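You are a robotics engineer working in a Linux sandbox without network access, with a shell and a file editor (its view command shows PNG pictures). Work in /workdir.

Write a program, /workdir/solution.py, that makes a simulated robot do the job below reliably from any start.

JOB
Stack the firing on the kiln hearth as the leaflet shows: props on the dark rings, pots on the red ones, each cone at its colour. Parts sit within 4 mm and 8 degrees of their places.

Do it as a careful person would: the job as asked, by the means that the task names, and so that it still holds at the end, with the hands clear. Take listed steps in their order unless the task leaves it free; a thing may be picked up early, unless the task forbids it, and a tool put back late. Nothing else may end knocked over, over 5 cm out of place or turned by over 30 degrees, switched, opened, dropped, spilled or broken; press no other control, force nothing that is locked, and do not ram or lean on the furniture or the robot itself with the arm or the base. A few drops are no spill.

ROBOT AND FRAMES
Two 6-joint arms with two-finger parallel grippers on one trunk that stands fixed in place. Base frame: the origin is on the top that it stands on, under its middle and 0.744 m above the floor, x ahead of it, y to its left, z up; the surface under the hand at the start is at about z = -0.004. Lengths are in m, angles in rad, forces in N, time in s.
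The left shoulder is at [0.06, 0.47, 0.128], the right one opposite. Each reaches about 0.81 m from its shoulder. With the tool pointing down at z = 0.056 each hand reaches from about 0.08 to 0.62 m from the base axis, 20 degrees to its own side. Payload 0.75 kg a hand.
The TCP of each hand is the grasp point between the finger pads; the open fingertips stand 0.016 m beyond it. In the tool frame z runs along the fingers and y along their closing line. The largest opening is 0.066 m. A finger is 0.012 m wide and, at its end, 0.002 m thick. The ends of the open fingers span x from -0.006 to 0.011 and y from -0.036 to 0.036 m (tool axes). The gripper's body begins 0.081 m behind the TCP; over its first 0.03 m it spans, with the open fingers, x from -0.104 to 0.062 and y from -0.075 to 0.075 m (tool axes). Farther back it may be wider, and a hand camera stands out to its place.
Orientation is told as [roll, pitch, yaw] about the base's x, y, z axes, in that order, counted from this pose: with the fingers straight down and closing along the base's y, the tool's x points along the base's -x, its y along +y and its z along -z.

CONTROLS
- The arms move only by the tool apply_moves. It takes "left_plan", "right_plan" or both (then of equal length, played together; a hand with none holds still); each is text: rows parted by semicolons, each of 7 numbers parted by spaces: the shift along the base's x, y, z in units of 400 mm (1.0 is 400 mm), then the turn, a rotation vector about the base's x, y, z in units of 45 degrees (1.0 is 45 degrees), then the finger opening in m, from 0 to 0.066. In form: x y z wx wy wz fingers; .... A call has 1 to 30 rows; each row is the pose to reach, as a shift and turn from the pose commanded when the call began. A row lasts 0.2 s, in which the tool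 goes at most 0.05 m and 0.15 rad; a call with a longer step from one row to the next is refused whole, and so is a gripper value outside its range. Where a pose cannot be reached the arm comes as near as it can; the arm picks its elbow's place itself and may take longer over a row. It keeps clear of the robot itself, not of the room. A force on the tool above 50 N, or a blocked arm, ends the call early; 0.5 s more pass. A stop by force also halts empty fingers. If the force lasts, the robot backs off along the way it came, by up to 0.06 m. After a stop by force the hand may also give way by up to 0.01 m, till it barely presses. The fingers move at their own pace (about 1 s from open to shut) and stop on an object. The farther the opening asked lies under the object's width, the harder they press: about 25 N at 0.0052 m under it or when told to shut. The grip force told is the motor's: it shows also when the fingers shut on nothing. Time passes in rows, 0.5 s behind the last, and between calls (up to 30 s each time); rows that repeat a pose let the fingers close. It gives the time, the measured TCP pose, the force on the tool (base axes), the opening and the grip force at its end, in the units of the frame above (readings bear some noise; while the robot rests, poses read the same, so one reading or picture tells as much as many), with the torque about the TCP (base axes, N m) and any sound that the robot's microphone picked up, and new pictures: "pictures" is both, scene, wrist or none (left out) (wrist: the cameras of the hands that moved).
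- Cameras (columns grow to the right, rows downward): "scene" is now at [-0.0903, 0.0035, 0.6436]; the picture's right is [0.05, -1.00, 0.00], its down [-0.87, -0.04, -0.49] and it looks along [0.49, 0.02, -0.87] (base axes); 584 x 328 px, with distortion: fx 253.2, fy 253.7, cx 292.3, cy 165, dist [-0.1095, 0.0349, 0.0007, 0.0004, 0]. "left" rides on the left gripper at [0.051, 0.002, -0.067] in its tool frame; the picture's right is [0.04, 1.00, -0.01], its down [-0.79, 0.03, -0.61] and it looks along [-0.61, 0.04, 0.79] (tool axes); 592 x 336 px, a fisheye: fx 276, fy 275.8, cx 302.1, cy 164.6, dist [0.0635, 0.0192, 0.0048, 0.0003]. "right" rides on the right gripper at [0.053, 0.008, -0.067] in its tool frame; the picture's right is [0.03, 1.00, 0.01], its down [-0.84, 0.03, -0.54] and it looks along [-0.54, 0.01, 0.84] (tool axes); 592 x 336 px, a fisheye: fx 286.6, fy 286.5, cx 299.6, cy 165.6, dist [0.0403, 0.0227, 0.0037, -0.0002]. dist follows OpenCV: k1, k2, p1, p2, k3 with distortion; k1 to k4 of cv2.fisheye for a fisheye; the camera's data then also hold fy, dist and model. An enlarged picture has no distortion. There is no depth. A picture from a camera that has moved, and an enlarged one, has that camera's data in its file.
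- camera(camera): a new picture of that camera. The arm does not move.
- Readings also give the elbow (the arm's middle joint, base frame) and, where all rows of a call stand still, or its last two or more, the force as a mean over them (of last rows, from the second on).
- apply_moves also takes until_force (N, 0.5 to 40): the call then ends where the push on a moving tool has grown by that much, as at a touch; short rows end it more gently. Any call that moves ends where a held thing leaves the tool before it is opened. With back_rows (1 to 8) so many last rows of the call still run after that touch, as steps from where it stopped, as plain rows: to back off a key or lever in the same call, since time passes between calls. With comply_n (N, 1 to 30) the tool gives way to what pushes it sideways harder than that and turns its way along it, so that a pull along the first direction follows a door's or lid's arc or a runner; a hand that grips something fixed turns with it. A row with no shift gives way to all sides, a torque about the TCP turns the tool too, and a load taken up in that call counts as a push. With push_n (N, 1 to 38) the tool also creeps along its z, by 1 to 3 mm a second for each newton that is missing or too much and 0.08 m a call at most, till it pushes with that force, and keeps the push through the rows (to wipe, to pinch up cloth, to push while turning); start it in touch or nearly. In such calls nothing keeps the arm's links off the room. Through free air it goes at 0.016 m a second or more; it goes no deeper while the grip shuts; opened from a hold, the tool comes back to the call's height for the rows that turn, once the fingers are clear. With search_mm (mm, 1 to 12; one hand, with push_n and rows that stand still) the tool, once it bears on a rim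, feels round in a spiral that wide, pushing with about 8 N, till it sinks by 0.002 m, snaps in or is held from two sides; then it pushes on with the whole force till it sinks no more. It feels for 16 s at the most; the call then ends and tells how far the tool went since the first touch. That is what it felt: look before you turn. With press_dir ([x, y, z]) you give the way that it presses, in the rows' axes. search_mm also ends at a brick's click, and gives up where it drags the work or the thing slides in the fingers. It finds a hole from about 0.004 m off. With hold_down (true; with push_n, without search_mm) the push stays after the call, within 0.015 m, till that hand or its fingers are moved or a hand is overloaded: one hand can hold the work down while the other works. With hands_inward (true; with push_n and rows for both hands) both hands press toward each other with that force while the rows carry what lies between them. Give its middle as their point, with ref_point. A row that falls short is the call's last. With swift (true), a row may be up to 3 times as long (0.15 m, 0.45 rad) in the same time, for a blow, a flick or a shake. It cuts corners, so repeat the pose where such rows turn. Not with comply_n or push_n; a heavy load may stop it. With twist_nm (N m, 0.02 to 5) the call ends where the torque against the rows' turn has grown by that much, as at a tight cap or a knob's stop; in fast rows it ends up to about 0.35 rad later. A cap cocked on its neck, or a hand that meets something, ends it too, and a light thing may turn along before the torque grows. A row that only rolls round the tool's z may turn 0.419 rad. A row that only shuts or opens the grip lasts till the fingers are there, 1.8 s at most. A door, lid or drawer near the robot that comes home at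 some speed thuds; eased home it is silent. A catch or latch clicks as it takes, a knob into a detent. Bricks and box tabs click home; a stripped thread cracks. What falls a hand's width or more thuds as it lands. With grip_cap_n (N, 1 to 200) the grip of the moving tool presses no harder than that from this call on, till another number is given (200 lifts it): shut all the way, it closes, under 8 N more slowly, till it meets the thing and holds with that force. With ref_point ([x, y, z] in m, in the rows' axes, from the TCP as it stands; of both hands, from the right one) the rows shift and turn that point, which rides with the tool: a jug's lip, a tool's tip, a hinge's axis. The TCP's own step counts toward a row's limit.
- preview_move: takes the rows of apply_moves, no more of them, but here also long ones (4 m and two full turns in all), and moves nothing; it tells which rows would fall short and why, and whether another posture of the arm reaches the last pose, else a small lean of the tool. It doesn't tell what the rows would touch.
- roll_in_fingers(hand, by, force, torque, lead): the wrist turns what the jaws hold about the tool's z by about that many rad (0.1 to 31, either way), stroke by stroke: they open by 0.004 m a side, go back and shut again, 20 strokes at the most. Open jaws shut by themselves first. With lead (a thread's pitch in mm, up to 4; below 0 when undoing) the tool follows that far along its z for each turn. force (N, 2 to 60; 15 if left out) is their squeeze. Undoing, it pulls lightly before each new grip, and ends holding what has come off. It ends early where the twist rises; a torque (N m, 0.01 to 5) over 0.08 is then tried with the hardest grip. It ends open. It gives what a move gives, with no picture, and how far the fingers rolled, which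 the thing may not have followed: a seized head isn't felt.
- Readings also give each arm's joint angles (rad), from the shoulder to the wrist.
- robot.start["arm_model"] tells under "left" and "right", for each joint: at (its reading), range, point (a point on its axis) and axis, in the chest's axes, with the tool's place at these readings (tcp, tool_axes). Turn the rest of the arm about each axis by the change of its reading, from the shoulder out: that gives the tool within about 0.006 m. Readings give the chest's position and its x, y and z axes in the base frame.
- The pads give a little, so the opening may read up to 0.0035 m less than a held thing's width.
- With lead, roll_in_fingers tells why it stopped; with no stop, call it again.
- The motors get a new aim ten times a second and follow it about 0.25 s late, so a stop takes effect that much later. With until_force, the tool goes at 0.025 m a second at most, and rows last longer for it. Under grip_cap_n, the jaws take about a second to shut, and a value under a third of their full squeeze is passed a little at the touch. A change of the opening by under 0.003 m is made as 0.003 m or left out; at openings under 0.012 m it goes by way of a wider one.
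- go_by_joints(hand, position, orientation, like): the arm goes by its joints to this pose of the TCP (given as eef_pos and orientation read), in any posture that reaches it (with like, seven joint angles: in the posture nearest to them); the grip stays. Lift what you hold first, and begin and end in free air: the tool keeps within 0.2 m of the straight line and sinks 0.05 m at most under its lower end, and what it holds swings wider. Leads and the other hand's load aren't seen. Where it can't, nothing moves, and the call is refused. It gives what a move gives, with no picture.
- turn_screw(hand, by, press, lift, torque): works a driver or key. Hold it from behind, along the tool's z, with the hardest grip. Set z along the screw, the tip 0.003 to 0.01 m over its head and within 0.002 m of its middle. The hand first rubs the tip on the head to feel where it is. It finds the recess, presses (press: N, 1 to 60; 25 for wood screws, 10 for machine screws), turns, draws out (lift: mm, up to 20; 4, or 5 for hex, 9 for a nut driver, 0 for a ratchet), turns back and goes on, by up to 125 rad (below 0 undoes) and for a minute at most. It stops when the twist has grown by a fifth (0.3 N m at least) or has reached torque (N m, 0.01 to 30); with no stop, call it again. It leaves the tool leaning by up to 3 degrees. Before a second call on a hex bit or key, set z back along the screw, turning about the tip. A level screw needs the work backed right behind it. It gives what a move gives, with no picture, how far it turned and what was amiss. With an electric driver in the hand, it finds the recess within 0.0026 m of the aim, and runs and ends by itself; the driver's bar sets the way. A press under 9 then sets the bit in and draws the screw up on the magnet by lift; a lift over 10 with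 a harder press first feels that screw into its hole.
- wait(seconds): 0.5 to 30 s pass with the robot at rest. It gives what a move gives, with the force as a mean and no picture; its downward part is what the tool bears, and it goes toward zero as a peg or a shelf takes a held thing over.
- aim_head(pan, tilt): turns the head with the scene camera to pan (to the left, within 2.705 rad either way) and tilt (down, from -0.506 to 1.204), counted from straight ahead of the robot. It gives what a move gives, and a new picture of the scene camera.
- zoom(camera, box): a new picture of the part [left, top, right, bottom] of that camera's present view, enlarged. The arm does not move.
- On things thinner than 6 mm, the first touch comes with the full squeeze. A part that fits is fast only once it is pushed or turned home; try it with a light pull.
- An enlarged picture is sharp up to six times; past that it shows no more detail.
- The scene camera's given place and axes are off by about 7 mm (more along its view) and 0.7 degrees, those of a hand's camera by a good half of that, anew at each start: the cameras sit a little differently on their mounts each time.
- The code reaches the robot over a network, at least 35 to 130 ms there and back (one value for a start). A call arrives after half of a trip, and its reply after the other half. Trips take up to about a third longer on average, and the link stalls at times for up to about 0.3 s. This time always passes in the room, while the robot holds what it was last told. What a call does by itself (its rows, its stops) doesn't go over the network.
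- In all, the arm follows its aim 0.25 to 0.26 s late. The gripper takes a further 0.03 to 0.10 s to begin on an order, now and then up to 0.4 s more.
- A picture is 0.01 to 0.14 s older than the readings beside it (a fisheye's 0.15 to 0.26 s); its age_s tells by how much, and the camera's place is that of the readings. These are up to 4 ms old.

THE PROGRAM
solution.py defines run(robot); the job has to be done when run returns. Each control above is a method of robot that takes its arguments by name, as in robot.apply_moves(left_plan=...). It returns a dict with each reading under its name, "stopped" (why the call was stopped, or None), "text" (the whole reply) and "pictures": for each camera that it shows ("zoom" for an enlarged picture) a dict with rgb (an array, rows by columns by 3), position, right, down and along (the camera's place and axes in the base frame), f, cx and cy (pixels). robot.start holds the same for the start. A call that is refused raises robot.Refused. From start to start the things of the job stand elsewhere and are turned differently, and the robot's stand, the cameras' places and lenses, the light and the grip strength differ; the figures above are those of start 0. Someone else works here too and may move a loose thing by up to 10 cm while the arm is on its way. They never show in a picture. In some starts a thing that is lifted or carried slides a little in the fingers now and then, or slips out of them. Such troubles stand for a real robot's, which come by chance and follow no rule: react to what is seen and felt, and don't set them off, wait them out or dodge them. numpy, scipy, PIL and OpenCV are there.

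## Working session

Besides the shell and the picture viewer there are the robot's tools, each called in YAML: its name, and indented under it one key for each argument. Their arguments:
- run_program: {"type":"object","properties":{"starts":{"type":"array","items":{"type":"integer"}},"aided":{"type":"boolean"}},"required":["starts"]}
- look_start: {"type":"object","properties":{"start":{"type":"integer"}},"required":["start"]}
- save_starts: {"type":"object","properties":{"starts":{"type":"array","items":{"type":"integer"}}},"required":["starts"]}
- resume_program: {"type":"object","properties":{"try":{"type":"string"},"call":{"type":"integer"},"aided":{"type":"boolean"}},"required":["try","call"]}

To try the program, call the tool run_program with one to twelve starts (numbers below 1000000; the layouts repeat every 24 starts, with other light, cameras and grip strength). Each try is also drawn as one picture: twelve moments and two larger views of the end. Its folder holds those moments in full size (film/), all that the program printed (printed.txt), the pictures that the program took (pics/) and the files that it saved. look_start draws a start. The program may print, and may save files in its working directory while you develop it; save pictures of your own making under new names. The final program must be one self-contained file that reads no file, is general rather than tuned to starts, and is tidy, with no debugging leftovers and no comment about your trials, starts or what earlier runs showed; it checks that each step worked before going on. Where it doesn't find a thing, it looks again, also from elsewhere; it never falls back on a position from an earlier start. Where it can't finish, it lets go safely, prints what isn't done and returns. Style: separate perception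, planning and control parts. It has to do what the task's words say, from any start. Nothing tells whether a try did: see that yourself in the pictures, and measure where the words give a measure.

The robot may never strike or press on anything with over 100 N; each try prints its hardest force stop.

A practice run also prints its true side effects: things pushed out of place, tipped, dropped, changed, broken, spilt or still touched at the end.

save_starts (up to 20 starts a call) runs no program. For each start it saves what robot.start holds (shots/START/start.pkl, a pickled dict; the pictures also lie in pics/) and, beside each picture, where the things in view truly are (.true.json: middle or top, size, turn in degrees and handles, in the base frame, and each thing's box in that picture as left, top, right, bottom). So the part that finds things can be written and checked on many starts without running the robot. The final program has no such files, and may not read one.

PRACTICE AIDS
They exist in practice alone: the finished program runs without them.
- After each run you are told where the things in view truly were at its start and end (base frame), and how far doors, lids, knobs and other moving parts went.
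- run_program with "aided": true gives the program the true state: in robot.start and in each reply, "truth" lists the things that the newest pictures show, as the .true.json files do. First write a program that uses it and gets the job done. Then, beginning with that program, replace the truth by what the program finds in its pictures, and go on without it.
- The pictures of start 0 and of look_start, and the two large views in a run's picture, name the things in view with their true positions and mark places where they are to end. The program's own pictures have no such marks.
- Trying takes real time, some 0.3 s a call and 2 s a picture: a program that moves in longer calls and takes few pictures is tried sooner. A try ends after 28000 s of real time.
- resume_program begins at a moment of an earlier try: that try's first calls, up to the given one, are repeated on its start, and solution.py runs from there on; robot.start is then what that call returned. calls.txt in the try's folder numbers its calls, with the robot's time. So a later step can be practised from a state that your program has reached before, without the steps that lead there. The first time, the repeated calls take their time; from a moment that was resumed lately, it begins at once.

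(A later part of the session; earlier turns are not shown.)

```bash
cd /workdir && cat src/45_handling.py src/50_job.py
```

```text
def outline_points(things):
    return np.concatenate([thing.corners for thing in things])


class Handler:
    """Takes parts up and puts them down with one arm, watched by that arm's camera."""

    def __init__(self, arm, world, planner):
        self.arm, self.world, self.planner = arm, world, planner
        self.part = self.grip = None
        self.close_in = self.abroad = False

    def travel(self, hand):
        arm, load, self.abroad = self.arm, None, True
        if self.part:
            hull, skin = self.part.shape.hull, self.part.shape.skin
            load = apply(inverse(self.grip), np.r_[hull[::1 + len(hull) // 40], skin[::2]])
        for angles in self.planner.route(arm, hand, max(arm.opening, arm.gap), load, [self.part]):
            arm.glide(angles)

    def finder(self, view, *sought):
        return Finder(view, None, self.world.besides(*sought) + fingers_at(self.arm.hand, self.arm.gap))

    def scout(self, hand):
        """Look for missing parts from a pose of the hand."""
        arm = self.arm
        arm.opening = WIDEST
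        self.travel(hand)
        view = arm.camera.zoom((0, -0.4), 0.9)
        view.camera = arm.hand @ arm.mount
        self.world.discover(view, arm.white, fingers_at(arm.hand, arm.gap))
        self.retire()

    def spot(self, part, reach):
        """Correct the place of a part that is about to be taken."""
        view = self.arm.look(outline_points([part]), 0.02)
        seen = self.finder(view, part).near([part], reach, 1.5 * MM, 0.005 if tilt_of(part.pose) < DEG else 0.05)
        if seen.score < FOUND:
            self.world.forget(part)
            raise Trouble(f'the {part.kind.name} is not where it was')
        part.pose = seen.pose

    def pick(self, part, grip):
        arm = self.arm
        arm.opening = self.planner.opening(part)
        self.travel(backed(part.pose @ grip, STAND_OFF))
        self.spot(part, 0.012)
        self.close_in = True
        for slack in (2.5 * MM, 3.5 * MM, 4.5 * MM):
            arm.reach(backed(part.pose @ grip, 0.3 * STAND_OFF))
            self.spot(part, 0.004)
            hand = part.pose @ grip
            if length(arm.steer(PINCH, apply(hand, PINCH), hand[:3, 2], 1.5 * MM)) < slack:
                break
        else:
            raise Trouble(f'the fingers do not get around the {part.kind.name}')
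        held = inverse(arm.hand) @ part.pose
        held[1, 3] -= apply(held @ grip, PINCH)[1]
        arm.spread(0)
        if abs(arm.gap - self.planner.width(part)) > 5 * MM:
            raise Trouble(f'the fingers did not shut on the {part.kind.name}')
        self.part, self.grip, arm.laden = part, inverse(held), part.kind in SHELVES
        arm.reach(shifted(arm.hand, HOVER * UP))

    def inspect(self, goal, base):
        """See how the part is held over its goal; returns the goal as it is seen."""
        arm, part = self.arm, self.part
        part.pose = arm.hand @ inverse(self.grip)
        if not arm.holds:
            raise Trouble(f'the {part.kind.name} has slipped out')
        shown = [part, replace(part, pose=goal)] + ([base] if base and base.kind in SMALL_KINDS else [])
        view = arm.look(outline_points(shown), 0.025)
        seen = self.finder(view, part).held(part, arm.hand)
        if seen.score < 0.5:
            raise Trouble(f'the {part.kind.name} is not to be seen in the fingers')
        part.pose, self.grip = seen.pose, inverse(seen.pose) @ arm.hand
        if base:
            return self.finder(view, base).displacement([base], goal[:3, 3], 3 * MM, MM, 0.01)[0] @ goal
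        return goal

    def place(self, goal, base):
        """Put the part on a base, or into it; without a base, on the table."""
        arm, part = self.arm, self.part
        depth = {HOLDER: HOLDER_TOP - SOCKET_FLOOR, JAR: LID_PLUG}.get(base and base.kind, 0) * MM * self.world.scale
        tolerance = 0.6 * MM if depth else MM if base else 4 * MM
        goal = self.planner.release(arm, part, self.grip, [goal])
        self.travel(shifted(goal @ self.grip, (depth + HOVER) * UP))
        aim = self.inspect(goal, base)
        for _ in range(8):
            arm.reach(shifted(aim @ self.grip, 0.014 * UP))
            aim = self.inspect(goal, base)
            left = arm.steer(inverse(self.grip)[:3, 3], aim[:3, 3], -UP, tolerance, depth)
            if -left[2] < 3 * MM and (depth or length(left[:2]) < 1.8 * tolerance):
                return self.let_go(goal)
        raise Trouble(f'the {part.kind.name} does not go into its place')

    def let_go(self, goal):
        part, self.part = self.part, None
        part.pose = goal
        self.arm.spread(self.planner.opening(part))

    def set_down(self):
        """Lower the part onto a free spot of the table until it touches."""
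        goal = self.planner.refuge(self.arm, self.part, self.grip)
        self.travel(shifted(goal @ self.grip, 2 * HOVER * UP))
        self.arm.steer(inverse(self.grip)[:3, 3], goal[:3, 3] - 2 * MM * UP, -UP, 5 * MM)
        self.let_go(goal)

    def lower_here(self):
        """As a last resort, lower what is held until it meets something, and let go."""
        arm = self.arm
        if self.part and arm.holds:
            while arm.steer(PINCH, apply(arm.hand, PINCH) - HOVER * UP, -UP, 5 * MM)[2] > -HOVER / 3:
                self.close_in = True
            self.let_go(arm.hand @ inverse(self.grip))

    def retire(self):
        """Go back to rest with empty fingers, from wherever the work has stopped."""
        arm = self.arm
        if self.part and arm.holds:
            self.set_down()
        elif self.part:
            self.part.pose = arm.hand @ inverse(self.grip)
            self.world.forget(self.part)
            self.part = None
        elif arm.holds:
            arm.spread(arm.gap + 0.017)
        if self.close_in:
            hand, self.close_in = arm.hand, False
            for distance in (0.3 * STAND_OFF, STAND_OFF):
                if leeway(arm.linkage.angles(backed(hand, distance))) > -0.1:
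                    arm.reach(backed(hand, distance))
        if self.abroad:
            self.travel(arm.rest)
            self.abroad = False
        if not arm.in_step:
            arm.withdraw()

    def carry_out(self, move):
        hands = [move.part.pose @ move.grip, move.goal @ move.grip]
        try:
            self.pick(move.part, move.grip)
            self.place(move.goal, move.seat and self.world.base(move.seat))
        except Trouble:
            self.planner.failures += hands[:1 + self.arm.holds]
            raise
        self.retire()
# ======================================================================================
# The job
# ======================================================================================

# Where the left hand looks at the hearth from: yaw, distance, height and lean.
VANTAGES = [(-2.0, 0.3, 0.2, 0.3), (-1.6, 0.12, 0.17, -0.1), (-1.2, 0.3, 0.16, 0.55), (-0.6, 0.1, 0.15, 0.0),
            (0.1, 0.12, 0.16, 0.2), (-0.3, 0.15, 0.25, 0.5), (-2.7, 0.05, 0.24, -0.15)]
LOOKOUTS = [np.array([x, side * y, 0.0]) for x, y in ((0.48, 0.2), (0.42, 0.45), (0.2, 0.35), (0.05, 0.15)) for side in SIDES]
MOST_MOVES, MOST_SETBACKS = 70, 6


class Job:
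    def __init__(self, robot):
        self.troubles = (Trouble, robot.Refused)
        self.head, self.arms = Head(robot), [Arm(robot, 'left', 1), Arm(robot, 'right', -1)]
        self.world = self.planner = self.glance = None
        self.pans, self.handlers = cycle((0.0, 0.15, -0.15)), {}

    def persist(self, action):
        """Do something; where it fails, clear the arms away, look again and try anew."""
        for attempt in range(MOST_SETBACKS):
            try:
                if attempt and self.world:
                    for handler in self.handlers.values():
                        handler.retire()
                    self.take_stock()
                return action()
            except self.troubles as trouble:
                print(f'Setback: {trouble}.')
        raise Trouble('the same step has failed again and again')

    def look_around(self):
        for arm in self.arms:
            arm.withdraw()
        self.head.aim(next(self.pans))
        view = self.head.survey()
        self.world = World(view)
        self.head.pose = view.camera @ inverse(self.head.downward)
        self.glance = self.head.glance()
        self.planner = Planner(self.world, self.arms)
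        self.handlers = {arm: Handler(arm, self.world, self.planner) for arm in self.arms}

    def calibrate(self):
        sightings, mounts = {}, {}
        for arm in self.arms:
            sightings[arm], mounts[arm] = self.sight(arm)
        models, hearth, scale = calibrate(self.world, self.arms, sightings, mounts)
        for arm, model in zip(self.arms, models):
            arm.linkage, arm.mount = model
        self.head.pose = self.glance.camera = self.world.rescale(hearth, scale)(self.head.pose)
        self.check()

    def sight(self, arm):
        """Look at the hearth from several sides with a hand's camera."""
        hearth, sightings, mounts, whites = self.world.hearth, [], [], []
        for yaw, *stance in VANTAGES:
            hand = self.planner.vantage(arm, hearth.middle, arm.side * yaw, *stance)
            if hand is None:
                continue
            self.handlers[arm].travel(hand)
            view = arm.camera.zoom((0, -0.1), 1.0)
            fingers = fingers_at(inverse(arm.mount), arm.gap)
            view.camera, support = locate_camera(view, [hearth] + self.world.parts,
                                                 [(finger.shape, finger.pose) for finger in fingers], 0.32)
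            mounts.append(locate_mount(view, arm.mount, arm.gap))
            if support > 0.68:
                sightings.append(Sighting(arm.angles, inverse(hearth.pose) @ view.camera))
                fingers = fingers_at(view.camera @ inverse(arm.mount), arm.gap)
                whites.append(Finder(view, screens=fingers).colour(hearth))
        self.handlers[arm].retire()
        if len(sightings) < 3:
            raise Trouble(f'the {arm.name} camera does not make out the hearth')
        arm.white = np.median([white for white in whites if white is not None], 0)
        return sightings, [mount for mount in mounts if mount is not None]

    def take_stock(self):
        """Find anew where everything is."""
        world, view = self.world, self.head.survey()
        world.revise(view, world.loose())
        self.review(world.uppermost())
        world.discover(view, world.white)
        self.glance = self.head.glance()

    def review(self, parts):
        if parts:
            self.world.revise(self.head.look(outline_points(parts), 0.03), parts)

    def check(self, moved=None):
        """See where a part has got to, and whether any other has stirred meanwhile."""
        world, count = self.world, len(self.world.parts)
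        if moved and tilt_of(moved.pose) > DEG:
            world.forget(moved)
        self.review([moved] if moved in world.loose() else world.uppermost())
        before, self.glance = self.glance, self.head.glance()
        others = [part for part in world.loose() if part is not moved]
        if len(world.parts) < count or any(has_stirred(part, before, self.glance) for part in others):
            self.take_stock()

    def hunt(self, kind):
        """Search with the hands' cameras for a part that the head does not see."""
        world, count = self.world, self.world.missing()[kind]
        origin = world.last_seen.get(kind, world.hearth.middle)
        for place in sorted([origin] + LOOKOUTS, key=lambda point: length(point - origin)):
            arm = max(self.arms, key=lambda other: other.side * place[1])
            yaw = np.arctan2(*(place - arm.linkage.shoulder[:3, 3])[1::-1])
            hand = self.planner.vantage(arm, place, yaw, 0.02, 0.24, 0.1)
            if hand is not None:
                self.handlers[arm].scout(hand)
            if world.missing().get(kind, 0) < count:
                return

    def advance(self):
        """Make the next move; tells whether there was any left to make."""
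        world, planner = self.world, self.planner
        seats = world.pending()
        if not seats:
            return False
        if seats[0].kind in CONES and len(seats) == len(CONES):
            holder = world.base(seats[0])
            world.read_tabs(self.head.look(holder.corners, 0.01), holder)
        for kind in {seat.kind for seat in seats}:
            if kind in world.missing():
                self.hunt(kind)
        move = planner.tidy() or planner.rescue(seats) or planner.next_move(seats)
        self.handlers[move.arm].carry_out(move)
        self.check(move.part)
        return True

    def stack(self):
        self.persist(self.look_around)
        self.persist(self.calibrate)
        for _ in range(MOST_MOVES):
            if not self.persist(self.advance):
                return
        raise Trouble('the parts do not stay in their places')

    def abandon(self, trouble):
        """Let go of everything, and tell what is not done."""
        for handler in self.handlers.values():
            for resort in (handler.retire, handler.lower_here, handler.retire):
                with suppress(*self.troubles):
                    resort()
        steps = map(self.world.unfilled, self.world.open_steps()) if self.world else leaflet_steps()
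        print(f'Stopped, as {trouble}. Not in place:', ', '.join(seat.kind.name for step in steps for seat in step))


def run(robot):
    job = Job(robot)
    try:
        job.stack()
        print('The firing is stacked.')
    except job.troubles as trouble:
        job.abandon(trouble)
```

```bash
cd /workdir && cat src/21_finding.py src/11_parts.py
```

```text
COLOUR_SPREAD = np.float32([0.5, 0.075, 0.12])
LOOKING_DOWN = np.array([[0.0, -1, 0], [-1, 0, 0], [0, 0, -1]])
FOUND, LIKELY, SURE = 0.6, 0.75, 0.88


def likeness(features, colour):
    """From 1 for the very colour down to 0 for quite another."""
    spread = COLOUR_SPREAD * np.float32([1, 1 + abs(colour[1]), 1 + abs(colour[2])])
    return np.exp(-0.5 * (((features - np.float32(colour)) / spread) ** 2).sum(-1))


def credit(thing):
    """A find's score, less something for a fallen one, which had many more ways to fit by chance."""
    return thing.score - 0.06 * tilt_of(thing.pose) * thing.fallen


def best(things):
    return max(things, key=credit)


def overlap(first, second):
    """Whether two finds claim the same room."""
    return any(a.shape.distance(apply(inverse(a.pose) @ b.pose, [b.shape.middle, 7 * MM * UP])).min() < 5 * MM
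               for a, b in ((first, second), (second, first)))


def on_open_table(points):
    """Which points lie over the table, between the arms or ahead of them."""
    x, y = points[..., 0], np.abs(points[..., 1])
    return (x > -0.12) & (x < 0.75) & (y < 0.64) & ((x > 0.13) | (y < 0.36))


@dataclass
class Floor:
    """A surface on which parts may rest; covers tells which points lie over it."""
    level: float
    colour: tuple
    covers: object


def top_of(thing):
    def covers(points):
        return (np.abs(apply(inverse(thing.pose), points)[..., :2]) < thing.shape.half[:2]).all(-1)

    return Floor(thing.corners[:, 2].max(), thing.kind.colour, covers)


def standing(kind, shape, point, z):
    """Guesses at a thing that stands upright at a point, one for each way it may be turned."""
    count = 1 if kind.round else int(14 + 350 * shape.radius)
    return [Thing(kind, shape, upright(*point[:2], z, yaw)) for yaw in all_round(count)]


def lying(kind, shape, point, z):
    """Guesses at a thing that has fallen over at a point: a list for each side that it may lie on."""
    downs, guesses = [-UP], []
    for down in shape.sides():
        down = np.array([length(down[:2]), 0, down[2]]) if kind.round else down
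        if (np.array(downs) @ down).max() < np.cos(5 * DEG):
            downs.append(down)
            side = rot_y(np.arccos(-down[2])) @ rot_z(-np.arctan2(down[1], down[0]))
            guesses.append([Thing(kind, shape, guess) for guess in shape.resting(rot_z(all_round(24)) @ side, point, z)])
    return guesses


class Finder:
    """Finds things in one view. white is that camera's colour of the hearth's top, and
    screens are the things that may stand in the way."""

    def __init__(self, view, white=None, screens=()):
        self.view, self.white, self.to_camera = view, white, inverse(view.camera)
        self.screens = [(thing.shape, self.to_camera @ thing.pose) for thing in screens]

    def density(self, thing):
        """Pixels per metre at a thing."""
        return self.view.focal / max(apply(self.to_camera, thing.middle)[2], 0.03)

    def outline(self, thing, limit=320):
        return Outline(self.view, thing.shape, self.to_camera @ thing.pose, self.screens, limit)

    def colour(self, thing):
        """The median colour features of what shows of a thing, or None."""
        placement = self.to_camera @ thing.pose
        points = apply(placement, thing.shape.skin)
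        points = points[(points[:, 2] > 0.01) & self.view.contains(self.view.pixels(points))]
        for screen in [(thing.shape, placement), *self.screens]:
            points = points[~hidden(points, *screen)]
        u, v = np.round(self.view.pixels(points)).astype(int).T
        return np.median(self.view.features[v, u], 0) if len(points) >= 4 else None

    def scored(self, thing):
        """The thing with a score for how well its edges and its colour agree with the view."""
        tolerance = max(1.0, 0.5 * MM * self.density(thing))
        outline = self.outline(thing).match(1.5 * tolerance + 0.5)
        trust = min(1, max(3 * outline.exposure, len(outline.points) / 100))
        if self.white is not None:
            colour = self.colour(thing)
            trust = 0 if colour is None else min(trust, 3 * likeness(colour - self.white, thing.kind.colour))
        return replace(thing, score=trust * outline.support(self.to_camera @ thing.pose, tolerance))

    def slide(self, thing, reach, grain, free=False):
        """The thing shifted by reach at most to where its edges fit best: at its height,
        or across the line of sight if it is free."""
        density = self.density(thing)
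        edges = self.view.edges(max(1.0, round(2 * grain * density) / 2))
        scores, shifts = edges.slide(self.outline(thing, 130), reach * density)
        peak = np.unravel_index(scores.argmax(), scores.shape)
        if free:
            offset = self.view.camera[:3, :2] @ shifts[peak] / density
        else:
            anchor = thing.pose[:3, 3] if thing.kind is LEAFLET else thing.middle
            offset = self.view.on_level(self.view.project(anchor) + shifts[peak], anchor[2]) - anchor
        return replace(thing, pose=shifted(thing.pose, offset), score=scores[peak])

    def refine(self, thing, reach, depth=3 * MM, slope=0.0, shift=0.02, spin=0.2):
        """The thing fitted to the edges within reach. The other arguments tell how uncertain
        its distance, tilt, place on the level and turn about the vertical are."""
        ray = unit(thing.middle - self.view.camera[:3, 3])
        spin *= not (thing.kind.round and abs(thing.pose[2, 2]) > 0.95)

        def moved(values):
            return thing.moved(np.r_[np.r_[values[:2], 0] + values[2] * ray, values[3:]])

        reaches = np.geomspace(max(reach * self.density(thing), 3), 2, 5)
        values = fit([(self.view, thing.shape, self.screens)], lambda v: [self.to_camera @ moved(v).pose],
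                     np.maximum([shift, shift, depth, slope, slope, spin], 1e-5), reaches)
        return self.scored(moved(values))

    def near(self, guesses, reach, depth=3 * MM, slope=0.0, free=False):
        """The best match for one of several guesses at a thing, each shifted by reach at most."""
        grain = 0.7 * MM + guesses[0].shape.extent / 45
        found = sorted((self.slide(guess, reach, grain, free) for guess in guesses), key=lambda t: -t.score)
        turns = [0] if len(guesses) == 1 or free else np.array([-2, 0, 2]) / (14 + 350 * found[0].shape.radius)
        found = [best(self.slide(thing.moved([0, 0, 0, 0, 0, angle]), 4 * grain, 0.7 * grain, free)
                      for angle in turns) for thing in found[:1 + len(found) // 4][:5]]
        return best(self.refine(thing, 2.5 * grain, depth, slope) for thing in found)

    def shelf(self, guesses, reach):
        """Like near(), for a shelf, which may lie with one end off its rack."""
        found = self.near(guesses, reach, 8 * MM, 0.1)
        level = replace(found, pose=upright(*found.pose[:3, 3], yaw_of(found.pose)))
        tilts = [] if found.score > 0.85 else product((-0.08, 0, 0.08), repeat=2)
        return best([found] + [self.near([level.moved([0, 0, 0, x, y, 0])], 0.01, 8 * MM, 0.1) for x, y in tilts])

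    def held(self, thing, hand):
        """Like near(), for a thing in a hand, which may have slid or swung between the fingertips."""
        found, pinch = self.near([thing], 8 * MM, MM, 0.05, free=True), hand @ pose(PINCH)
        swings = [] if found.score > 0.8 else product(np.arange(-36, 37, 9) * DEG, np.array([-9, 0, 9]) * DEG)
        guesses = [replace(thing, pose=pinch @ pose(rotation=rot_y(swing) @ rot_x(cant)) @ inverse(pinch) @ thing.pose)
                   for swing, cant in swings]
        return best([found] + [self.near([guess], 0.015, 6 * MM, 0.15, free=True) for guess in guesses])

    def displacement(self, things, pivot, reach, shift, spin):
        """How things, taken as one, seem moved about a point; and how well they then fit."""
        def motion(values):
            return nudged(pose(pivot), values) @ pose(-pivot)

        reaches = np.geomspace(max(reach * self.view.focal / length(pivot - self.view.camera[:3, 3]), 3), 2, 5)
        values = fit([(self.view, thing.shape, self.screens) for thing in things],
                     lambda v: self.to_camera @ motion(v) @ np.array([thing.pose for thing in things]),
                     [shift, shift, shift / 3, 0.002, 0.002, spin], reaches)
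        return motion(values), self.scored(replace(things[0], pose=motion(values) @ things[0].pose)).score

    def seeds(self, kind, floor, height, count):
        """Points at a height above a floor where the picture has a patch of the kind's colour
        that nothing known accounts for."""
        small = cv2.resize(self.view.features, None, fx=0.25, fy=0.25, interpolation=cv2.INTER_AREA) - self.white
        own = likeness(small, kind.colour) * (1 - likeness(small, floor.colour) ** 2)
        pixels = np.dstack(np.mgrid[:own.shape[0], :own.shape[1]][::-1]) * 4 + 1.5
        places = self.view.on_level(pixels, floor.level + height)
        own *= floor.covers(places) & (apply(self.to_camera, places)[..., 2] > 0)
        for shape, placement in self.screens:
            corners = apply(placement, shape.hull)
            if corners[:, 2].min() > 0.01 and apply(self.view.camera, corners)[:, 2].max() > floor.level + 3 * MM:
                cv2.fillConvexPoly(own, cv2.convexHull(np.int32(self.view.pixels(corners) / 4)), 0)
        size = 6 * MM * self.view.focal / max(self.view.camera[2, 3] - floor.level, 0.1) / 4
        patches = cv2.GaussianBlur(own, (0, 0), size) - cv2.GaussianBlur(own, (0, 0), 5 * size)
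        points = []
        while len(points) < count and patches.max() > 0.06:
            v, u = np.unravel_index(patches.argmax(), patches.shape)
            cv2.circle(patches, (int(u), int(v)), int(4 * size) + 1, 0, -1)
            points.append(places[v, u])
        return points


def has_stirred(thing, before, after):
    """Whether a thing's place looks different in two views from one camera pose."""
    colours = [Finder(view).colour(thing) for view in (before, after)]
    light = np.median(after.features[::4, ::4] - before.features[::4, ::4], (0, 1))
    return colours[0] is not None and length((colours[1] - colours[0] - light) / COLOUR_SPREAD) > 0.7


def find_hearth(view):
    """The hearth on a table at height zero, and the size of things against their nominal one."""
    sizes = {hearth_shape(scale): scale for scale in (0.89, 0.94, 0.99, 1.04, 1.09)}
    hearth = best(Finder(view).near(standing(HEARTH, shape, (0.36, 0), 0), 0.3, 0.03, 0.02) for shape in sizes)
    eye = view.camera[:3, 3]
    stretch = eye[2] / (eye[2] - hearth.pose[2, 3])
    scale, position = sizes[hearth.shape] * stretch, eye + (hearth.pose[:3, 3] - eye) * stretch
    return Thing(HEARTH, hearth_shape(scale), upright(*position, yaw_of(hearth.pose)), hearth.score), scale


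def find_leaflet(view, hearth):
    finder = Finder(view, screens=[hearth])
    x, y, z = hearth.pose[:3, 3]
    shapes, place = [leaflet_shape(width) for width in range(380, 490, 10)], (x + 0.2, y, z)
    for widths, reach in ((shapes[2::3], 0.2), (shapes[2::3], 0.05), (shapes, 0.02)):
        board = best(finder.slide(Thing(LEAFLET, shape, upright(*place, yaw * DEG)), reach, 3 * MM + reach / 50)
                     for shape in widths for yaw in range(-114, -65, 2))
        place = board.pose[:3, 3]
    return board


def level_camera(view, things):
    """Tilt a view's camera, and shift the things, so that they all stand on one level."""
    centre, start = things[0].middle, view.camera

    def camera(values):
        return nudged(pose(centre), [0, 0, 0, *values[:2], 0]) @ pose(-centre) @ start

    def poses(values):
        return [nudged(thing.pose, [x, y, 0, 0, 0, yaw])
                for thing, (x, y, yaw) in zip(things, values[2:].reshape(-1, 3))]

    spread = [0.02, 0.02] + [value for thing in things for value in (0.01, 0.01, 1e-4 if thing.kind.round else 0.05)]
    values = fit([(view, thing.shape, ()) for thing in things],
                 lambda v: inverse(camera(v)) @ np.array(poses(v)), spread, (6, 4, 3, 2))
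    view.camera = camera(values)
    for thing, fitted in zip(things, poses(values)):
        thing.pose = fitted


def locate_camera(view, things, screens, reach):
    """A view's true camera pose, from known things that lie up to reach (an angle) off in
    the picture, and the share of their edges that agree with it."""
    def placements(values):
        return inverse(nudged(start, values)) @ np.array([thing.pose for thing in things])

    start, spread = view.camera, [0.02] * 3 + [0.08] * 3
    for span in np.array([1, 0.6, 0.35, 0.2]) * reach * view.focal:
        outlines = [Outline(view, thing.shape, placement, screens, 100).leap(span)
                    for thing, placement in zip(things, placements(np.zeros(6)))]
        values = np.zeros(6)
        for softness in np.geomspace(span, 5, 4):
            values = adjust(outlines, placements, values, spread, softness)
        start = nudged(start, values)
    values = fit([(view, thing.shape, screens) for thing in things], placements, spread, (8, 6, 4, 3, 2))
    outlines = [(Outline(view, thing.shape, placement, screens).match(2.5), placement)
                for thing, placement in zip(things, placements(values))]
    agreeing = sum(outline.support(placement) * len(outline.points) for outline, placement in outlines)
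    return nudged(start, values), agreeing / max(sum(len(outline.points) for outline, _ in outlines), 150)


def locate_mount(view, mount, opening):
    """Where a camera truly sits on its hand, from the fingertips in its view, or None."""
    fingers = np.array([pose((0, side * opening / 2, 0)) for side in SIDES])
    edges, trials = view.edges(2), []
    for advance in np.arange(-10, 11, 2) * MM:
        camera = mount @ pose((0, 0, advance))
        for reach in (0.15, 0.06, 0.03):
            slides = [edges.slide(Outline(view, shape, placement), reach * view.focal)
                      for shape, placement in zip(FINGER_TIPS, inverse(camera) @ fingers)]
            scores = slides[0][0] + slides[1][0]
            peak = np.unravel_index(scores.argmax(), scores.shape)
            camera = camera @ pose(np.r_[-slides[0][1][peak] / view.focal * length(mount[:3, 3]), 0])
        trials.append((scores[peak], camera))
    start = max(trials, key=lambda trial: trial[0])[1]
    values = fit([(view, shape, ()) for shape in FINGER_TIPS], lambda v: inverse(nudged(start, v)) @ fingers,
                 [5 * MM] * 3 + [0.006] * 3, (12, 10, 8, 6, 4, 3, 2))
    support = [Outline(view, shape, placement).match(2.5).support(placement)
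               for shape, placement in zip(FINGER_TIPS, inverse(nudged(start, values)) @ fingers)]
    return nudged(start, values) if min(support) > 0.75 else None
# The hearth and the shelves have x toward their single dark ring.
PROP_SPOTS = [(-102, 44), (-102, -44), (102, 0)]
CUP_SPOTS = [(-38, 36), (38, 36), (-38, -36), (38, -36)]
VASE_SPOTS = [(-63, 0), (63, 0)]
JAR_SPOT, HOLDER_SPOT = (74, 0), (-80, 0)
SOCKET_SPOTS = [(0, 34), (0, 0), (0, -34)]
HEARTH_TOP, SHELF_TOP, HOLDER_TOP, SOCKET_FLOOR, TAB_X = 45, 9, 13, 7.3, 13.65
SHORT_PROP, TALL_PROP, JAR_TOP, LID_PLUG = 50, 66, 38, 7
PAINT = 1.6
LEAFLET_LEAN = 30 * DEG


def rings(spots, radius, z):
    return [(circle(radius, z, x, y, 40), UP, PAINT) for x, y in spots]


def hearth_shape(scale):
    rim, top = rectangle(290.8, 170.6, HEARTH_TOP - 0.5), rectangle(289.8, 169.6, HEARTH_TOP)
    marks = rings(PROP_SPOTS, 14.6, HEARTH_TOP) + rings(CUP_SPOTS, 23, HEARTH_TOP)
    faces = walls(rim - 8 * UP, rim) + walls(rim, top) + [top]
    return Shape(faces, marks, block(rectangle(298, 178, 0), rim - 8 * UP), scale, 6)


def shelf_shape(marks, scale):
    top = rectangle(240, 125, SHELF_TOP)
    slots = [rectangle(24, 44, SHELF_TOP, x) for x in (-27, 27)]
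    inside = pierced(top, slots, 0) + [face for slot in slots for face in walls(slot, slot * [1, 1, 0])]
    borders = [(path, UP, 0) for path in slots + [top]]
    return Shape(block(top * [1, 1, 0], top)[:-1], marks + borders, inside, scale, 5)


def beige_shelf_shape(scale):
    return shelf_shape(rings(PROP_SPOTS, 14.6, SHELF_TOP) + rings(VASE_SPOTS, 20, SHELF_TOP), scale)


def grey_shelf_shape(scale):
    frame = (rectangle(40, 110, SHELF_TOP, *HOLDER_SPOT), UP, PAINT)
    return shelf_shape(rings([JAR_SPOT], 26, SHELF_TOP) + [frame], scale)


def prop_shape(height):
    return lambda scale: Shape(lathe([(0, 0), (13, 0.5), (13, height - 0.9), (5.8, height), (5.8, 1)]),
                               scale=scale)


def pot_shape(foot, profile, hollow):
    """A pot whose glaze begins at the first point of its profile."""
    glaze = circle(profile[0][0] + 0.05, profile[0][1])
    mark = (glaze, unit(unit(glaze * [1, 1, 0]) - 0.3 * UP), 0)
    return lambda scale: Shape(lathe([(0, 0), (foot, 0)] + profile), [mark],
                               lathe(profile[-1:] + hollow), scale, 2.5)


cup_shape = pot_shape(16.1, [(18.7, 6), (21, 13.3), (22, 40), (18.5, 40), (18.3, 14)], [(13, 6), (0, 6)])
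jar_shape = pot_shape(21, [(23.2, 5.6), (24.8, 10), (25, 38), (21, 38), (21, 10)], [(16, 6), (0, 6)])
vase_shape = pot_shape(14.6, [(17.5, 6.8), (18.8, 11.3), (19, 30), (11.1, 44.5), (10.3, 51.4), (13, 56),
                              (11.3, 58), (7, 48)], [(7, 8), (0, 8)])


def lid_shape(scale):
    return Shape(lathe([(0, LID_PLUG), (25, LID_PLUG), (25, 10), (7, 14), (8.2, 22), (6, 27), (0, 27)]),
                 plain=lathe([(0, 0), (19, 0), (19, LID_PLUG)]), scale=scale)


def holder_shape(scale):
    top = rectangle(36, 106, HOLDER_TOP)
    mouths, floors = ([trapezium(19.6, 21.6, 14.7, z, *spot) for spot in SOCKET_SPOTS[::-1]]
                      for z in (HOLDER_TOP, SOCKET_FLOOR))
    tabs = [rectangle(5.2, 16.1, HOLDER_TOP, TAB_X, y) for _, y in SOCKET_SPOTS]
    borders = [(path, UP, 0) for path in [top] + mouths + floors + tabs]
    return Shape(block(top * [1, 1, 0], top)[:-1], borders, pierced(top, mouths, 1), scale)


def cone_shape(scale):
    def triangle(back, front, half, z):
        return np.array([[back, -half, z], [front, 0, z], [back, half, z]])

    foot = block(trapezium(18, 20, 13, 1.8), trapezium(18, 20, 13, 16.2))
    spike = block(triangle(-7.5, 8, 8.55, 16.2), triangle(5, 8.55, 2.05, 60))
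    chamfer = block(trapezium(14.4, 15.6, 10, 0), trapezium(18, 20, 13, 1.8))
    return Shape(foot + spike, plain=chamfer, scale=scale, spacing=1.2)


def leaflet_shape(width):
    """The leaflet's board, which leans back toward its own +y."""
    slope = np.array([0, np.sin(LEAFLET_LEAN), np.cos(LEAFLET_LEAN)])
    face = np.array([[side * width / 2, 0, 0] + rise * slope
                     for side, rise in ((-1, 0), (1, 0), (1, 330), (-1, 330))])
    return Shape([], [(face, np.cross([1, 0, 0], slope), 0)], block(face + [0, 80, 0], face), spacing=4)
```

```bash
cd /workdir && cat src/40_control.py src/10_shapes.py && cat dev/drop.py dev/k1.py dev/t17.py
```

```text
# ======================================================================================
# Control: the cameras and the arms
# ======================================================================================

ROW_SHIFT, ROW_TURN, CALL_ROWS, CALL_TURN = 0.04, 0.115, 30, 2.0


def camera_pose(picture):
    axes = np.array([picture['right'], picture['down'], picture['along']]).T
    return pose(picture['position'], Rotation.from_matrix(axes).as_matrix())


class Camera:
    """Takes enlarged pictures, as these have no distortion."""

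    def __init__(self, robot, name):
        self.robot, self.name, self.lens = robot, name, robot.start['pictures'][name]

    def pixels(self, slopes):
        """Where rays, given as x / z and y / z, lie in the camera's plain picture."""
        lens, radius = self.lens, length(slopes)[:, None] + 1e-9
        angle = np.arctan(radius) if lens['model'] == 'fisheye' else radius
        bent = angle * (1 + lens['dist'][0] * angle ** 2 + lens['dist'][1] * angle ** 4)
        return slopes * bent / radius * [lens['f'], lens['fy']] + [lens['cx'], lens['cy']]

    def zoom(self, centre, half):
        """A view that reaches about so far to either side of a ray, with the camera's pose as read."""
        size = np.array(self.lens['rgb'].shape[1::-1])
        left, middle, right = self.pixels(np.array(centre) + [[-half, 0], [0, 0], [half, 0]])
        row = np.clip(middle[1], 20, size[1] - 20)
        rise = min(row, size[1] - row, (right[0] - left[0]) * size[1] / size[0] / 2)
        box = [np.clip(left[0], 0, size[0] - 40), row - rise, np.clip(right[0], 40, size[0]), row + rise]
        picture = self.robot.zoom(camera=self.name, box=[round(edge) for edge in box])['pictures']['zoom']
        return View(picture['rgb'], picture['f'], (picture['cx'], picture['cy']), camera_pose(picture))

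    def frame(self, camera, points, margin, aspect=1.0):
        """A view of points and a margin around them, from a known camera pose."""
        local = apply(inverse(camera), points)
        depth = np.maximum(local[:, 2:], 0.04)
        low, high = ((local[:, :2] - margin) / depth).min(0), ((local[:, :2] + margin) / depth).max(0)
        low, high = np.clip([low, high], -1.4, 1.4)
        view = self.zoom((low + high) / 2, max(*(high - low) * [1, aspect] / 2, 0.15))
        view.camera = camera
        return view


class Head:
    """The scene camera, which is aimed at the table once and then stays."""

    def __init__(self, robot):
        self.robot, self.camera = robot, Camera(robot, 'scene')
        self.pose = self.downward = None

    def aim(self, pan):
        self.robot.aim_head(pan=pan, tilt=1.08)
        self.pose = camera_pose(self.robot.camera(camera='scene')['pictures']['scene'])
        self.downward = inverse(self.pose) @ pose(self.pose[:3, 3], LOOKING_DOWN)

    def survey(self):
        """The whole table in one sharp view, as if the camera looked straight down."""
        tiles = [self.camera.zoom(centre, 0.34) for centre in product((-0.55, 0, 0.55), (-0.36, 0, 0.34))]
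        for tile in tiles:
            tile.camera = self.pose
        x, y, z = self.pose[:3, 3]
        return merge(tiles, self.pose @ self.downward, 750, np.array([y - 0.7, x - 0.85]) / z,
                     np.array([y + 0.66, x + 0.1]) / z)

    def look(self, points, margin):
        return self.camera.frame(self.pose, points, margin, 1.8)

    def glance(self):
        """The whole table in one coarse view."""
        view = self.camera.zoom((0, 0), 1.0)
        view.camera = self.pose
        return view


class Arm:
    """One arm with its gripper and its camera.

    Friction leaves each joint short of its command, on the side that it comes from. So the
    commands lead by that lag, and what remains of it after a move is remembered for the next."""

    def __init__(self, robot, name, side):
        self.robot, self.name, self.side, self.state = robot, name, side, robot.start
        self.nominal = self.linkage = Linkage(pose((0.06, side * 0.47, 0.128)))
        self.rest = pose((0.3, side * 0.5, 0.28), pointing(0, 0))
        self.camera, self.white = Camera(robot, name), None
        self.mount = inverse(self.reading) @ camera_pose(self.camera.lens)
        self.command, self.in_step, self.opening, self.laden = self.reading, False, WIDEST, False
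        self.rising, self.lag_errors = np.zeros(6, int), np.zeros((2, 6))

    @property
    def reading(self):
        rotation = Rotation.from_euler('xyz', self.state[f'{self.name}_orientation']).as_matrix()
        return pose(self.state[f'{self.name}_eef_pos'], rotation @ pointing(0, 0))

    @property
    def angles(self):
        return self.nominal.angles(self.reading)

    @property
    def hand(self):
        """Where the hand truly is."""
        return self.linkage.hand(self.angles)

    @property
    def gap(self):
        return self.state[f'{self.name}_opening']

    @property
    def holds(self):
        return self.opening == 0 and self.gap > 2 * MM

    def look(self, points, margin):
        return self.camera.frame(self.hand @ self.mount, points, margin)

    def send(self, commands, exact=True):
        """Play rows of joint commands, in as many calls as it takes."""
        hands = self.nominal.hand(np.array(commands))
        while len(hands):
            steps = step_between(self.command, hands[:CALL_ROWS])
            steps = steps[np.maximum.accumulate(length(steps[:, 3:])) < CALL_TURN]
            rows = np.c_[steps[:, :3] / 0.4, steps[:, 3:] / (45 * DEG), np.full(len(steps), self.opening)]
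            plan = '; '.join(' '.join(f'{value:.6f}' for value in row) for row in rows)
            self.state = self.robot.apply_moves(**{f'{self.name}_plan': plan})
            self.command, hands = hands[len(steps) - 1], hands[len(steps):]
            if self.state['stopped'] or (exact and 'out of reach' in self.state['text']):
                self.command, self.in_step = self.reading, False
                reason = self.state['stopped'] or 'out of reach'
                raise Trouble(f'the {self.name} arm did not get there: {reason.split(";")[0]}')

    def eased(self, start, goal, pace=1.0):
        """Rows of joint angles that start and end gently."""
        hands = self.nominal.hand(np.linspace(start, goal, 21))
        rates = 20 * step_between(hands[:-1], hands[1:])
        rows = max(length(rates[:, :3]).max() / ROW_SHIFT, length(rates[:, 3:]).max() / ROW_TURN) / pace
        ticks = np.arange(int(np.ceil(rows + min(2.5, 2.5 * rows + 0.5)))) + 0.5
        speeds = np.minimum(np.minimum(ticks, ticks[::-1]) / 2.5, 1)
        return start + np.r_[0, np.cumsum(speeds) / speeds.sum(), 1][:, None] * (goal - start)

    def lags(self, angles):
        """By how much the readings exceed the commands while the joints fall, and while they rise."""
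        laden = self.laden and self.holds
        upper, forearm, hand = np.sin(np.cumsum(angles[:, [1, 2, 4]], 1) + [0.196, 0, 0]).T
        elbow_load = laden * (0.3 * forearm + 0.2 * hand)
        torques = np.c_[0.459 * upper + 0.3 * forearm + 0.084 * hand + 0.2 * laden * upper + 0.65 * elbow_load, elbow_load]
        lags = np.tile([[[2.3, 8, 12, 2.8, 4.5, 4.5]], [[-2.7, -6, -3, -2.4, -3, -3.5]]], (len(angles), 1))
        lags[..., 1:3] += [[[61, 25]], [[20, 25]]] * torques
        return lags / 1000 + self.lag_errors[:, None]

    def strain(self):
        """How far the hand is held off its command by something other than friction."""
        falling, rising = self.nominal.angles(self.command) + self.lags(self.angles[None])[:, 0]
        return length((self.nominal.hand(np.clip(self.angles, rising, falling)) - self.reading)[:3, 3])

    def glide(self, goal, pace=1.0):
        """Move the joints together to a goal, through free air."""
        start = self.angles
        moving = np.abs(goal - start) * LEVERS > 0.25 * MM
        self.rising = np.where(moving, goal > start, self.rising)
        path = self.eased(start, goal, pace)
        falling, rising = path - self.lags(path)
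        self.send(np.where(moving, np.where(self.rising, rising, falling), self.nominal.angles(self.command)))
        errors = self.lag_errors[self.rising, range(6)] + 0.25 * moving * (self.angles - goal)
        self.lag_errors[self.rising, range(6)] = np.clip(errors, -0.02, 0.02)

    def reach(self, hand):
        """Bring the hand slowly to a pose nearby."""
        goal = self.linkage.angles(hand)
        if leeway(goal) < -0.1 or np.abs(goal - self.angles).max() > 1:
            raise Trouble(f'the {self.name} hand cannot get there')
        self.glide(goal, 0.4)

    def shift(self, offset):
        self.send(self.nominal.angles(shifted(self.command, np.outer([0.5, 1], offset))))

    def steer(self, point, target, way, tolerance, brink=0.0):
        """Lead a point of the hand along a direction to a target, in steps that keep it in line.

        It waits to be in line within a tolerance before the brink, which lies so far short of the
        target, and it gives up where it meets something. Returns what is left of the way."""
        error, unspent, patience = target - apply(self.hand, point), 0.0, 1.0
        for _ in range(30):
            ahead = error @ way
            blocked = unspent > 0.02 or (unspent > 2.5 * MM and self.strain() > 4.5 * MM)
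            if ahead < 0.8 * MM or (ahead < 2.2 * MM and unspent > 1.2 * MM) or blocked:
                break
            aside, to_brink = error - ahead * way, ahead - brink
            if length(aside) < patience * tolerance or not -MM < to_brink < 6 * MM:
                advance = max(0.45 * to_brink, 1.5 * MM)
            else:
                advance, patience = max(0.45 * (to_brink - 3 * MM), 0), 1.2 * patience
            step = 0.9 * aside + advance * way
            self.shift(step)
            before, error = error, target - apply(self.hand, point)
            unspent = 0.0 if (before - error) @ unit(step) > 0.7 * MM else unspent + length(step)
        return error

    def spread(self, opening):
        """Move the fingers alone."""
        self.opening = min(opening, WIDEST)
        self.send([self.nominal.angles(self.command)] * 3)

    def withdraw(self):
        """Go to the rest pose from any pose in free air."""
        angles = np.delete(self.state[f'{self.name}_joint angles'], 2) * [-self.side, 1, 1, -self.side, 1, -self.side]
        if angles[2] < 0.3:
            # With the wrist at its stop, an overstretched elbow can only bend the right way.
            cocked = np.r_[angles[:4], 2.21, angles[5]]
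            self.send(self.eased(angles, cocked, 0.3), exact=False)
            self.send(self.eased(cocked, np.r_[cocked[0], cocked[1] - 0.3, 0.7, cocked[3:]], 0.4), exact=False)
        self.state = self.robot.go_by_joints(hand=self.name, position=self.rest[:3, 3].tolist(), orientation=[0, 0, 0])
        self.in_step = length(self.reading[:3, 3] - self.rest[:3, 3]) < 0.03
        self.command = self.rest if self.in_step else self.reading
        if not self.in_step:
            raise Trouble(f'the {self.name} arm did not get to its rest')
# ======================================================================================
# Shapes: what the things look like (drawn in millimetres at their nominal size)
# ======================================================================================

class Shape:
    """A polygon mesh, with sample points on every edge that a camera may see."""

    def __init__(self, faces, marks=(), plain=(), scale=1.0, spacing=2.0):
        """faces: convex polygons, anticlockwise from outside; plain: polygons whose edges
        are not looked for; marks: (closed path, outward normal, line width or 0 for a border)."""
        size = scale * MM
        polygons = [np.array(p, float) for p in list(faces) + list(plain)]
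        self.triangles = size * np.array(
            [[p[0], p[i], p[i + 1]] for p in polygons for i in range(1, len(p) - 1)])
        sides = np.cross(self.triangles[:, 1] - self.triangles[:, 0],
                         self.triangles[:, 2] - self.triangles[:, 0])
        self.skin = scatter(self.triangles, length(sides), 300)
        self.triangles = self.triangles[length(sides) > 1e-10]
        corners = self.triangles.reshape(-1, 3)
        hull = ConvexHull(corners)
        self.hull, self.planes = corners[hull.vertices], np.unique(hull.equations.round(5), axis=0)
        self.middle = (corners.min(0) + corners.max(0)) / 2
        self.half = np.ptp(corners, axis=0) / 2
        self.extent = length(corners - self.middle).max()
        self.radius = length(corners[:, :2]).max()
        self.height = corners[:, 2].max()
        rows = []
        for a, b, first, second, crease, width in self._edges(polygons[:len(faces)], marks):
            count = max(1, round(length(b - a) / spacing))
            rows += [np.r_[(a + (b - a) * (i + 0.5) / count) * size, unit(b - a),
                           first, second, crease, width * size] for i in range(count)]
        rows = np.array(rows).reshape(-1, 14)
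        self.points, self.tangents = rows[:, 0:3], rows[:, 3:6]
        self.normals = rows[:, 6:12].reshape(-1, 2, 3)
        self.crease, self.widths = rows[:, 12] > 0, rows[:, 13]

    @staticmethod
    def _edges(faces, marks):
        shared = {}
        for face in faces:
            following = np.roll(face, -1, 0)
            normal = unit(np.cross(face, following).sum(0))
            for a, b in zip(face, following):
                if length(b - a) > 1e-6:
                    key = frozenset((tuple(np.round(a, 5)), tuple(np.round(b, 5))))
                    shared.setdefault(key, (a, b, []))[2].append(normal)
        for a, b, normals in shared.values():
            sharp = normals[0] @ normals[-1] < np.cos(50 * DEG)
            yield a, b, normals[0], normals[-1], sharp, 0.0
        for path, normal, width in marks:
            for a, b, n in zip(path, np.roll(path, -1, 0), np.broadcast_to(normal, path.shape)):
                yield a, b, n, n, True, width

    def outline(self, eye):
        """Indices of the edge samples that face an eye, given in the shape's frame."""
        facing = np.einsum('nkj,nj->nk', self.normals, eye - self.points) > 0
        return np.flatnonzero(np.where(self.crease, facing.any(1), facing[:, 0] != facing[:, 1]))

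    def sides(self):
        """The outward normal of each side that the shape can rest on, the likeliest first."""
        centre, normals = self.skin.mean(0), self.planes[:, :3]
        heights = -normals @ centre - self.planes[:, 3]
        order = heights.argsort()
        return normals[order][self.distance(centre + normals * heights[:, None])[order] < 0.5 * MM]

    def resting(self, rotations, point, z):
        """Poses in which the shape, turned as given, has its middle over a point and touches a level."""
        places = point[:2] - (rotations @ self.middle)[:, :2]
        return pose(np.c_[places, z - (rotations[:, 2] @ self.hull.T).min(1)], rotations)

    def distance(self, points):
        """About how far points, given in the shape's frame, lie outside its hull."""
        return (points @ self.planes[:, :3].T + self.planes[:, 3]).max(-1)


def scatter(triangles, areas, count):
    """Points spread evenly over triangles."""
    steps = np.arange(count) + 0.5
    a, b, c = np.moveaxis(triangles[np.searchsorted(np.cumsum(areas) / areas.sum(), steps / count)], 1, 0)
    outward, sideways = np.sqrt(steps * 0.7549 % 1)[:, None], (steps * 0.5698 % 1)[:, None]
    return a + outward * (b - a + sideways * (c - b))


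def circle(radius, z, x=0.0, y=0.0, count=28):
    angles = all_round(count)
    return np.c_[x + radius * np.cos(angles), y + radius * np.sin(angles), np.full(count, z)]


def trapezium(depth, back, front, z, x=0.0, y=0.0):
    """Four corners, 'back' wide at the low end of x and 'front' wide at the high end."""
    return np.array([[x - depth / 2, y - back / 2, z], [x + depth / 2, y - front / 2, z],
                     [x + depth / 2, y + front / 2, z], [x - depth / 2, y + back / 2, z]])


def rectangle(size_x, size_y, z, x=0.0, y=0.0):
    return trapezium(size_x, size_y, size_y, z, x, y)


def walls(lower, upper):
    return list(np.stack([lower, np.roll(lower, -1, 0), np.roll(upper, -1, 0), upper], 1))


def block(lower, upper):
    return walls(lower, upper) + [lower[::-1], upper]


def lathe(profile):
    rings = [circle(radius, z) for radius, z in profile]
    return [face for lower, upper in zip(rings, rings[1:]) for face in walls(lower, upper)]


def pierced(outer, holes, axis):
    """A level four-cornered face cut into convex pieces around a row of holes along an axis."""
    outer, holes = np.roll(outer, -axis, 0), [np.roll(hole, -axis, 0) for hole in holes]
    low = [outer[0]] + [corner for hole in holes for corner in hole[[0, 1]]] + [outer[1]]
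    high = [outer[3]] + [corner for hole in holes for corner in hole[[3, 2]]] + [outer[2]]
    pieces = [[low[i], low[i + 1], high[i + 1], high[i]] for i in range(0, len(low), 2)]
    for row, order in ((low, 1), (high, -1)):
        rim = np.array(row)
        rim[:, 1 - axis] = row[0][1 - axis]
        pieces += [[rim[i], rim[i + 1], row[i + 1], row[i]][::order] for i in range(len(row) - 1)]
    return pieces
# ---- practice only: let go of parts on purpose to exercise the recovery ----
class _X: rng = np.random.default_rng(int(_tm.time() * 1000) % 100000); armed = False; done = []; P = 0.5; KINDS = None
def _arm_drop(h, goal, base):
    k = h.part.kind
    _X.armed = (k not in SHELVES if _X.KINDS is None else k in _X.KINDS) and not h.part.fallen and _X.done.count(k) < (k.count + 1) // 2 and _X.rng.random() < _X.P and h; _X.rows = _X.rng.integers(5, 9)
_hook(Handler, 'place', None, _arm_drop)
_hook(Handler, 'inspect', None, lambda *a: setattr(_X, 'armed', False))
_send = Arm.send
def _send2(a, rows, **k):
    if not _X.armed: return _send(a, rows, **k)
    if len(rows) < _X.rows + 1: _X.rows = max(_X.rows - len(rows), 3); return _send(a, rows)
    h, _X.armed = _X.armed, False; _X.done.append(h.part.kind)
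    hands = a.nominal.hand(np.array(rows[:_X.rows + 1])); steps = step_between(a.command, hands); o = np.zeros(len(steps)); o[-3:] = min(a.gap + 0.008, 0.066)
    a.state = a.robot.apply_moves(**{a.name + '_plan': '; '.join(' '.join('%.6f' % v for v in r) for r in np.c_[steps[:, :3] / 0.4, steps[:, 3:] / (45 * DEG), o])}); a.command = hands[-1]
    note('DROP', h.part.kind.name, _pp(a.hand @ inverse(h.grip))); a.spread(0); raise Trouble('dropped on purpose')
Arm.send = _send2
_X.P = 0.7; _X.KINDS = (JAR, LID, HOLDER) + CONES
"""random fallen parts, planner only"""
from logs import *
import collections
rng=np.random.default_rng(int(sys.argv[1]))
for trial in range(int(sys.argv[2])):
    s=rng.choice([0,1,2,3,4,5,6,7,8,10,11]); w=layout(s); i=rng.choice([i for i,x in enumerate(w.seats) if x.kind not in SHELVES])
    for seat in w.seats[:i]: [p for p in w.loose() if p.kind is seat.kind][0].pose=w.goal(seat)
    p=[p for p in w.loose() if p.kind is w.seats[i].kind][0]; m=p.middle
    while True:
        S=lying(p.kind,p.shape,m+rng.normal(size=3)*0.05,w.table); S=[x for x in S if tilt_of(x[0].pose)<150*DEG or (rng.random()<0.2 and p.kind not in (SHORT,TALL))]; g=S[rng.integers(len(S))][rng.integers(24)]
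        if clearance(g.pose[None],as_balls(p.shape.skin),w.besides(p)+w.rack)>0 and on_open_table(g.middle): break
    p.pose=g.pose; arms=[Fake('left',1),Fake('right',-1)]; P=Planner(w,arms); out=[]; t0=tilt_of(p.pose)/DEG; at=p.middle[:2]; gap=clearance(g.pose[None],as_balls(p.shape.skin),w.besides(*w.loose()),0.2)[0]
    for k in range(7):
        mv=P.tidy()
        if mv is None: break
        out.append('%s%.0f>%.0f'%('' if mv.part is p else 'u',mv.cost,tilt_of(mv.goal)/DEG)); mv.part.pose=mv.goal if 50*DEG<tilt_of(mv.goal)<(170 if p.kind in PROPS else 200)*DEG else upright(*mv.goal[:2,3],w.table,yaw_of(mv.goal))
    print('FAIL' if p.fallen else 'ok  ',s,p.kind.name,'%.0f'%t0,at,'gap %.0f'%(gap*1000),*out,flush=True)
```

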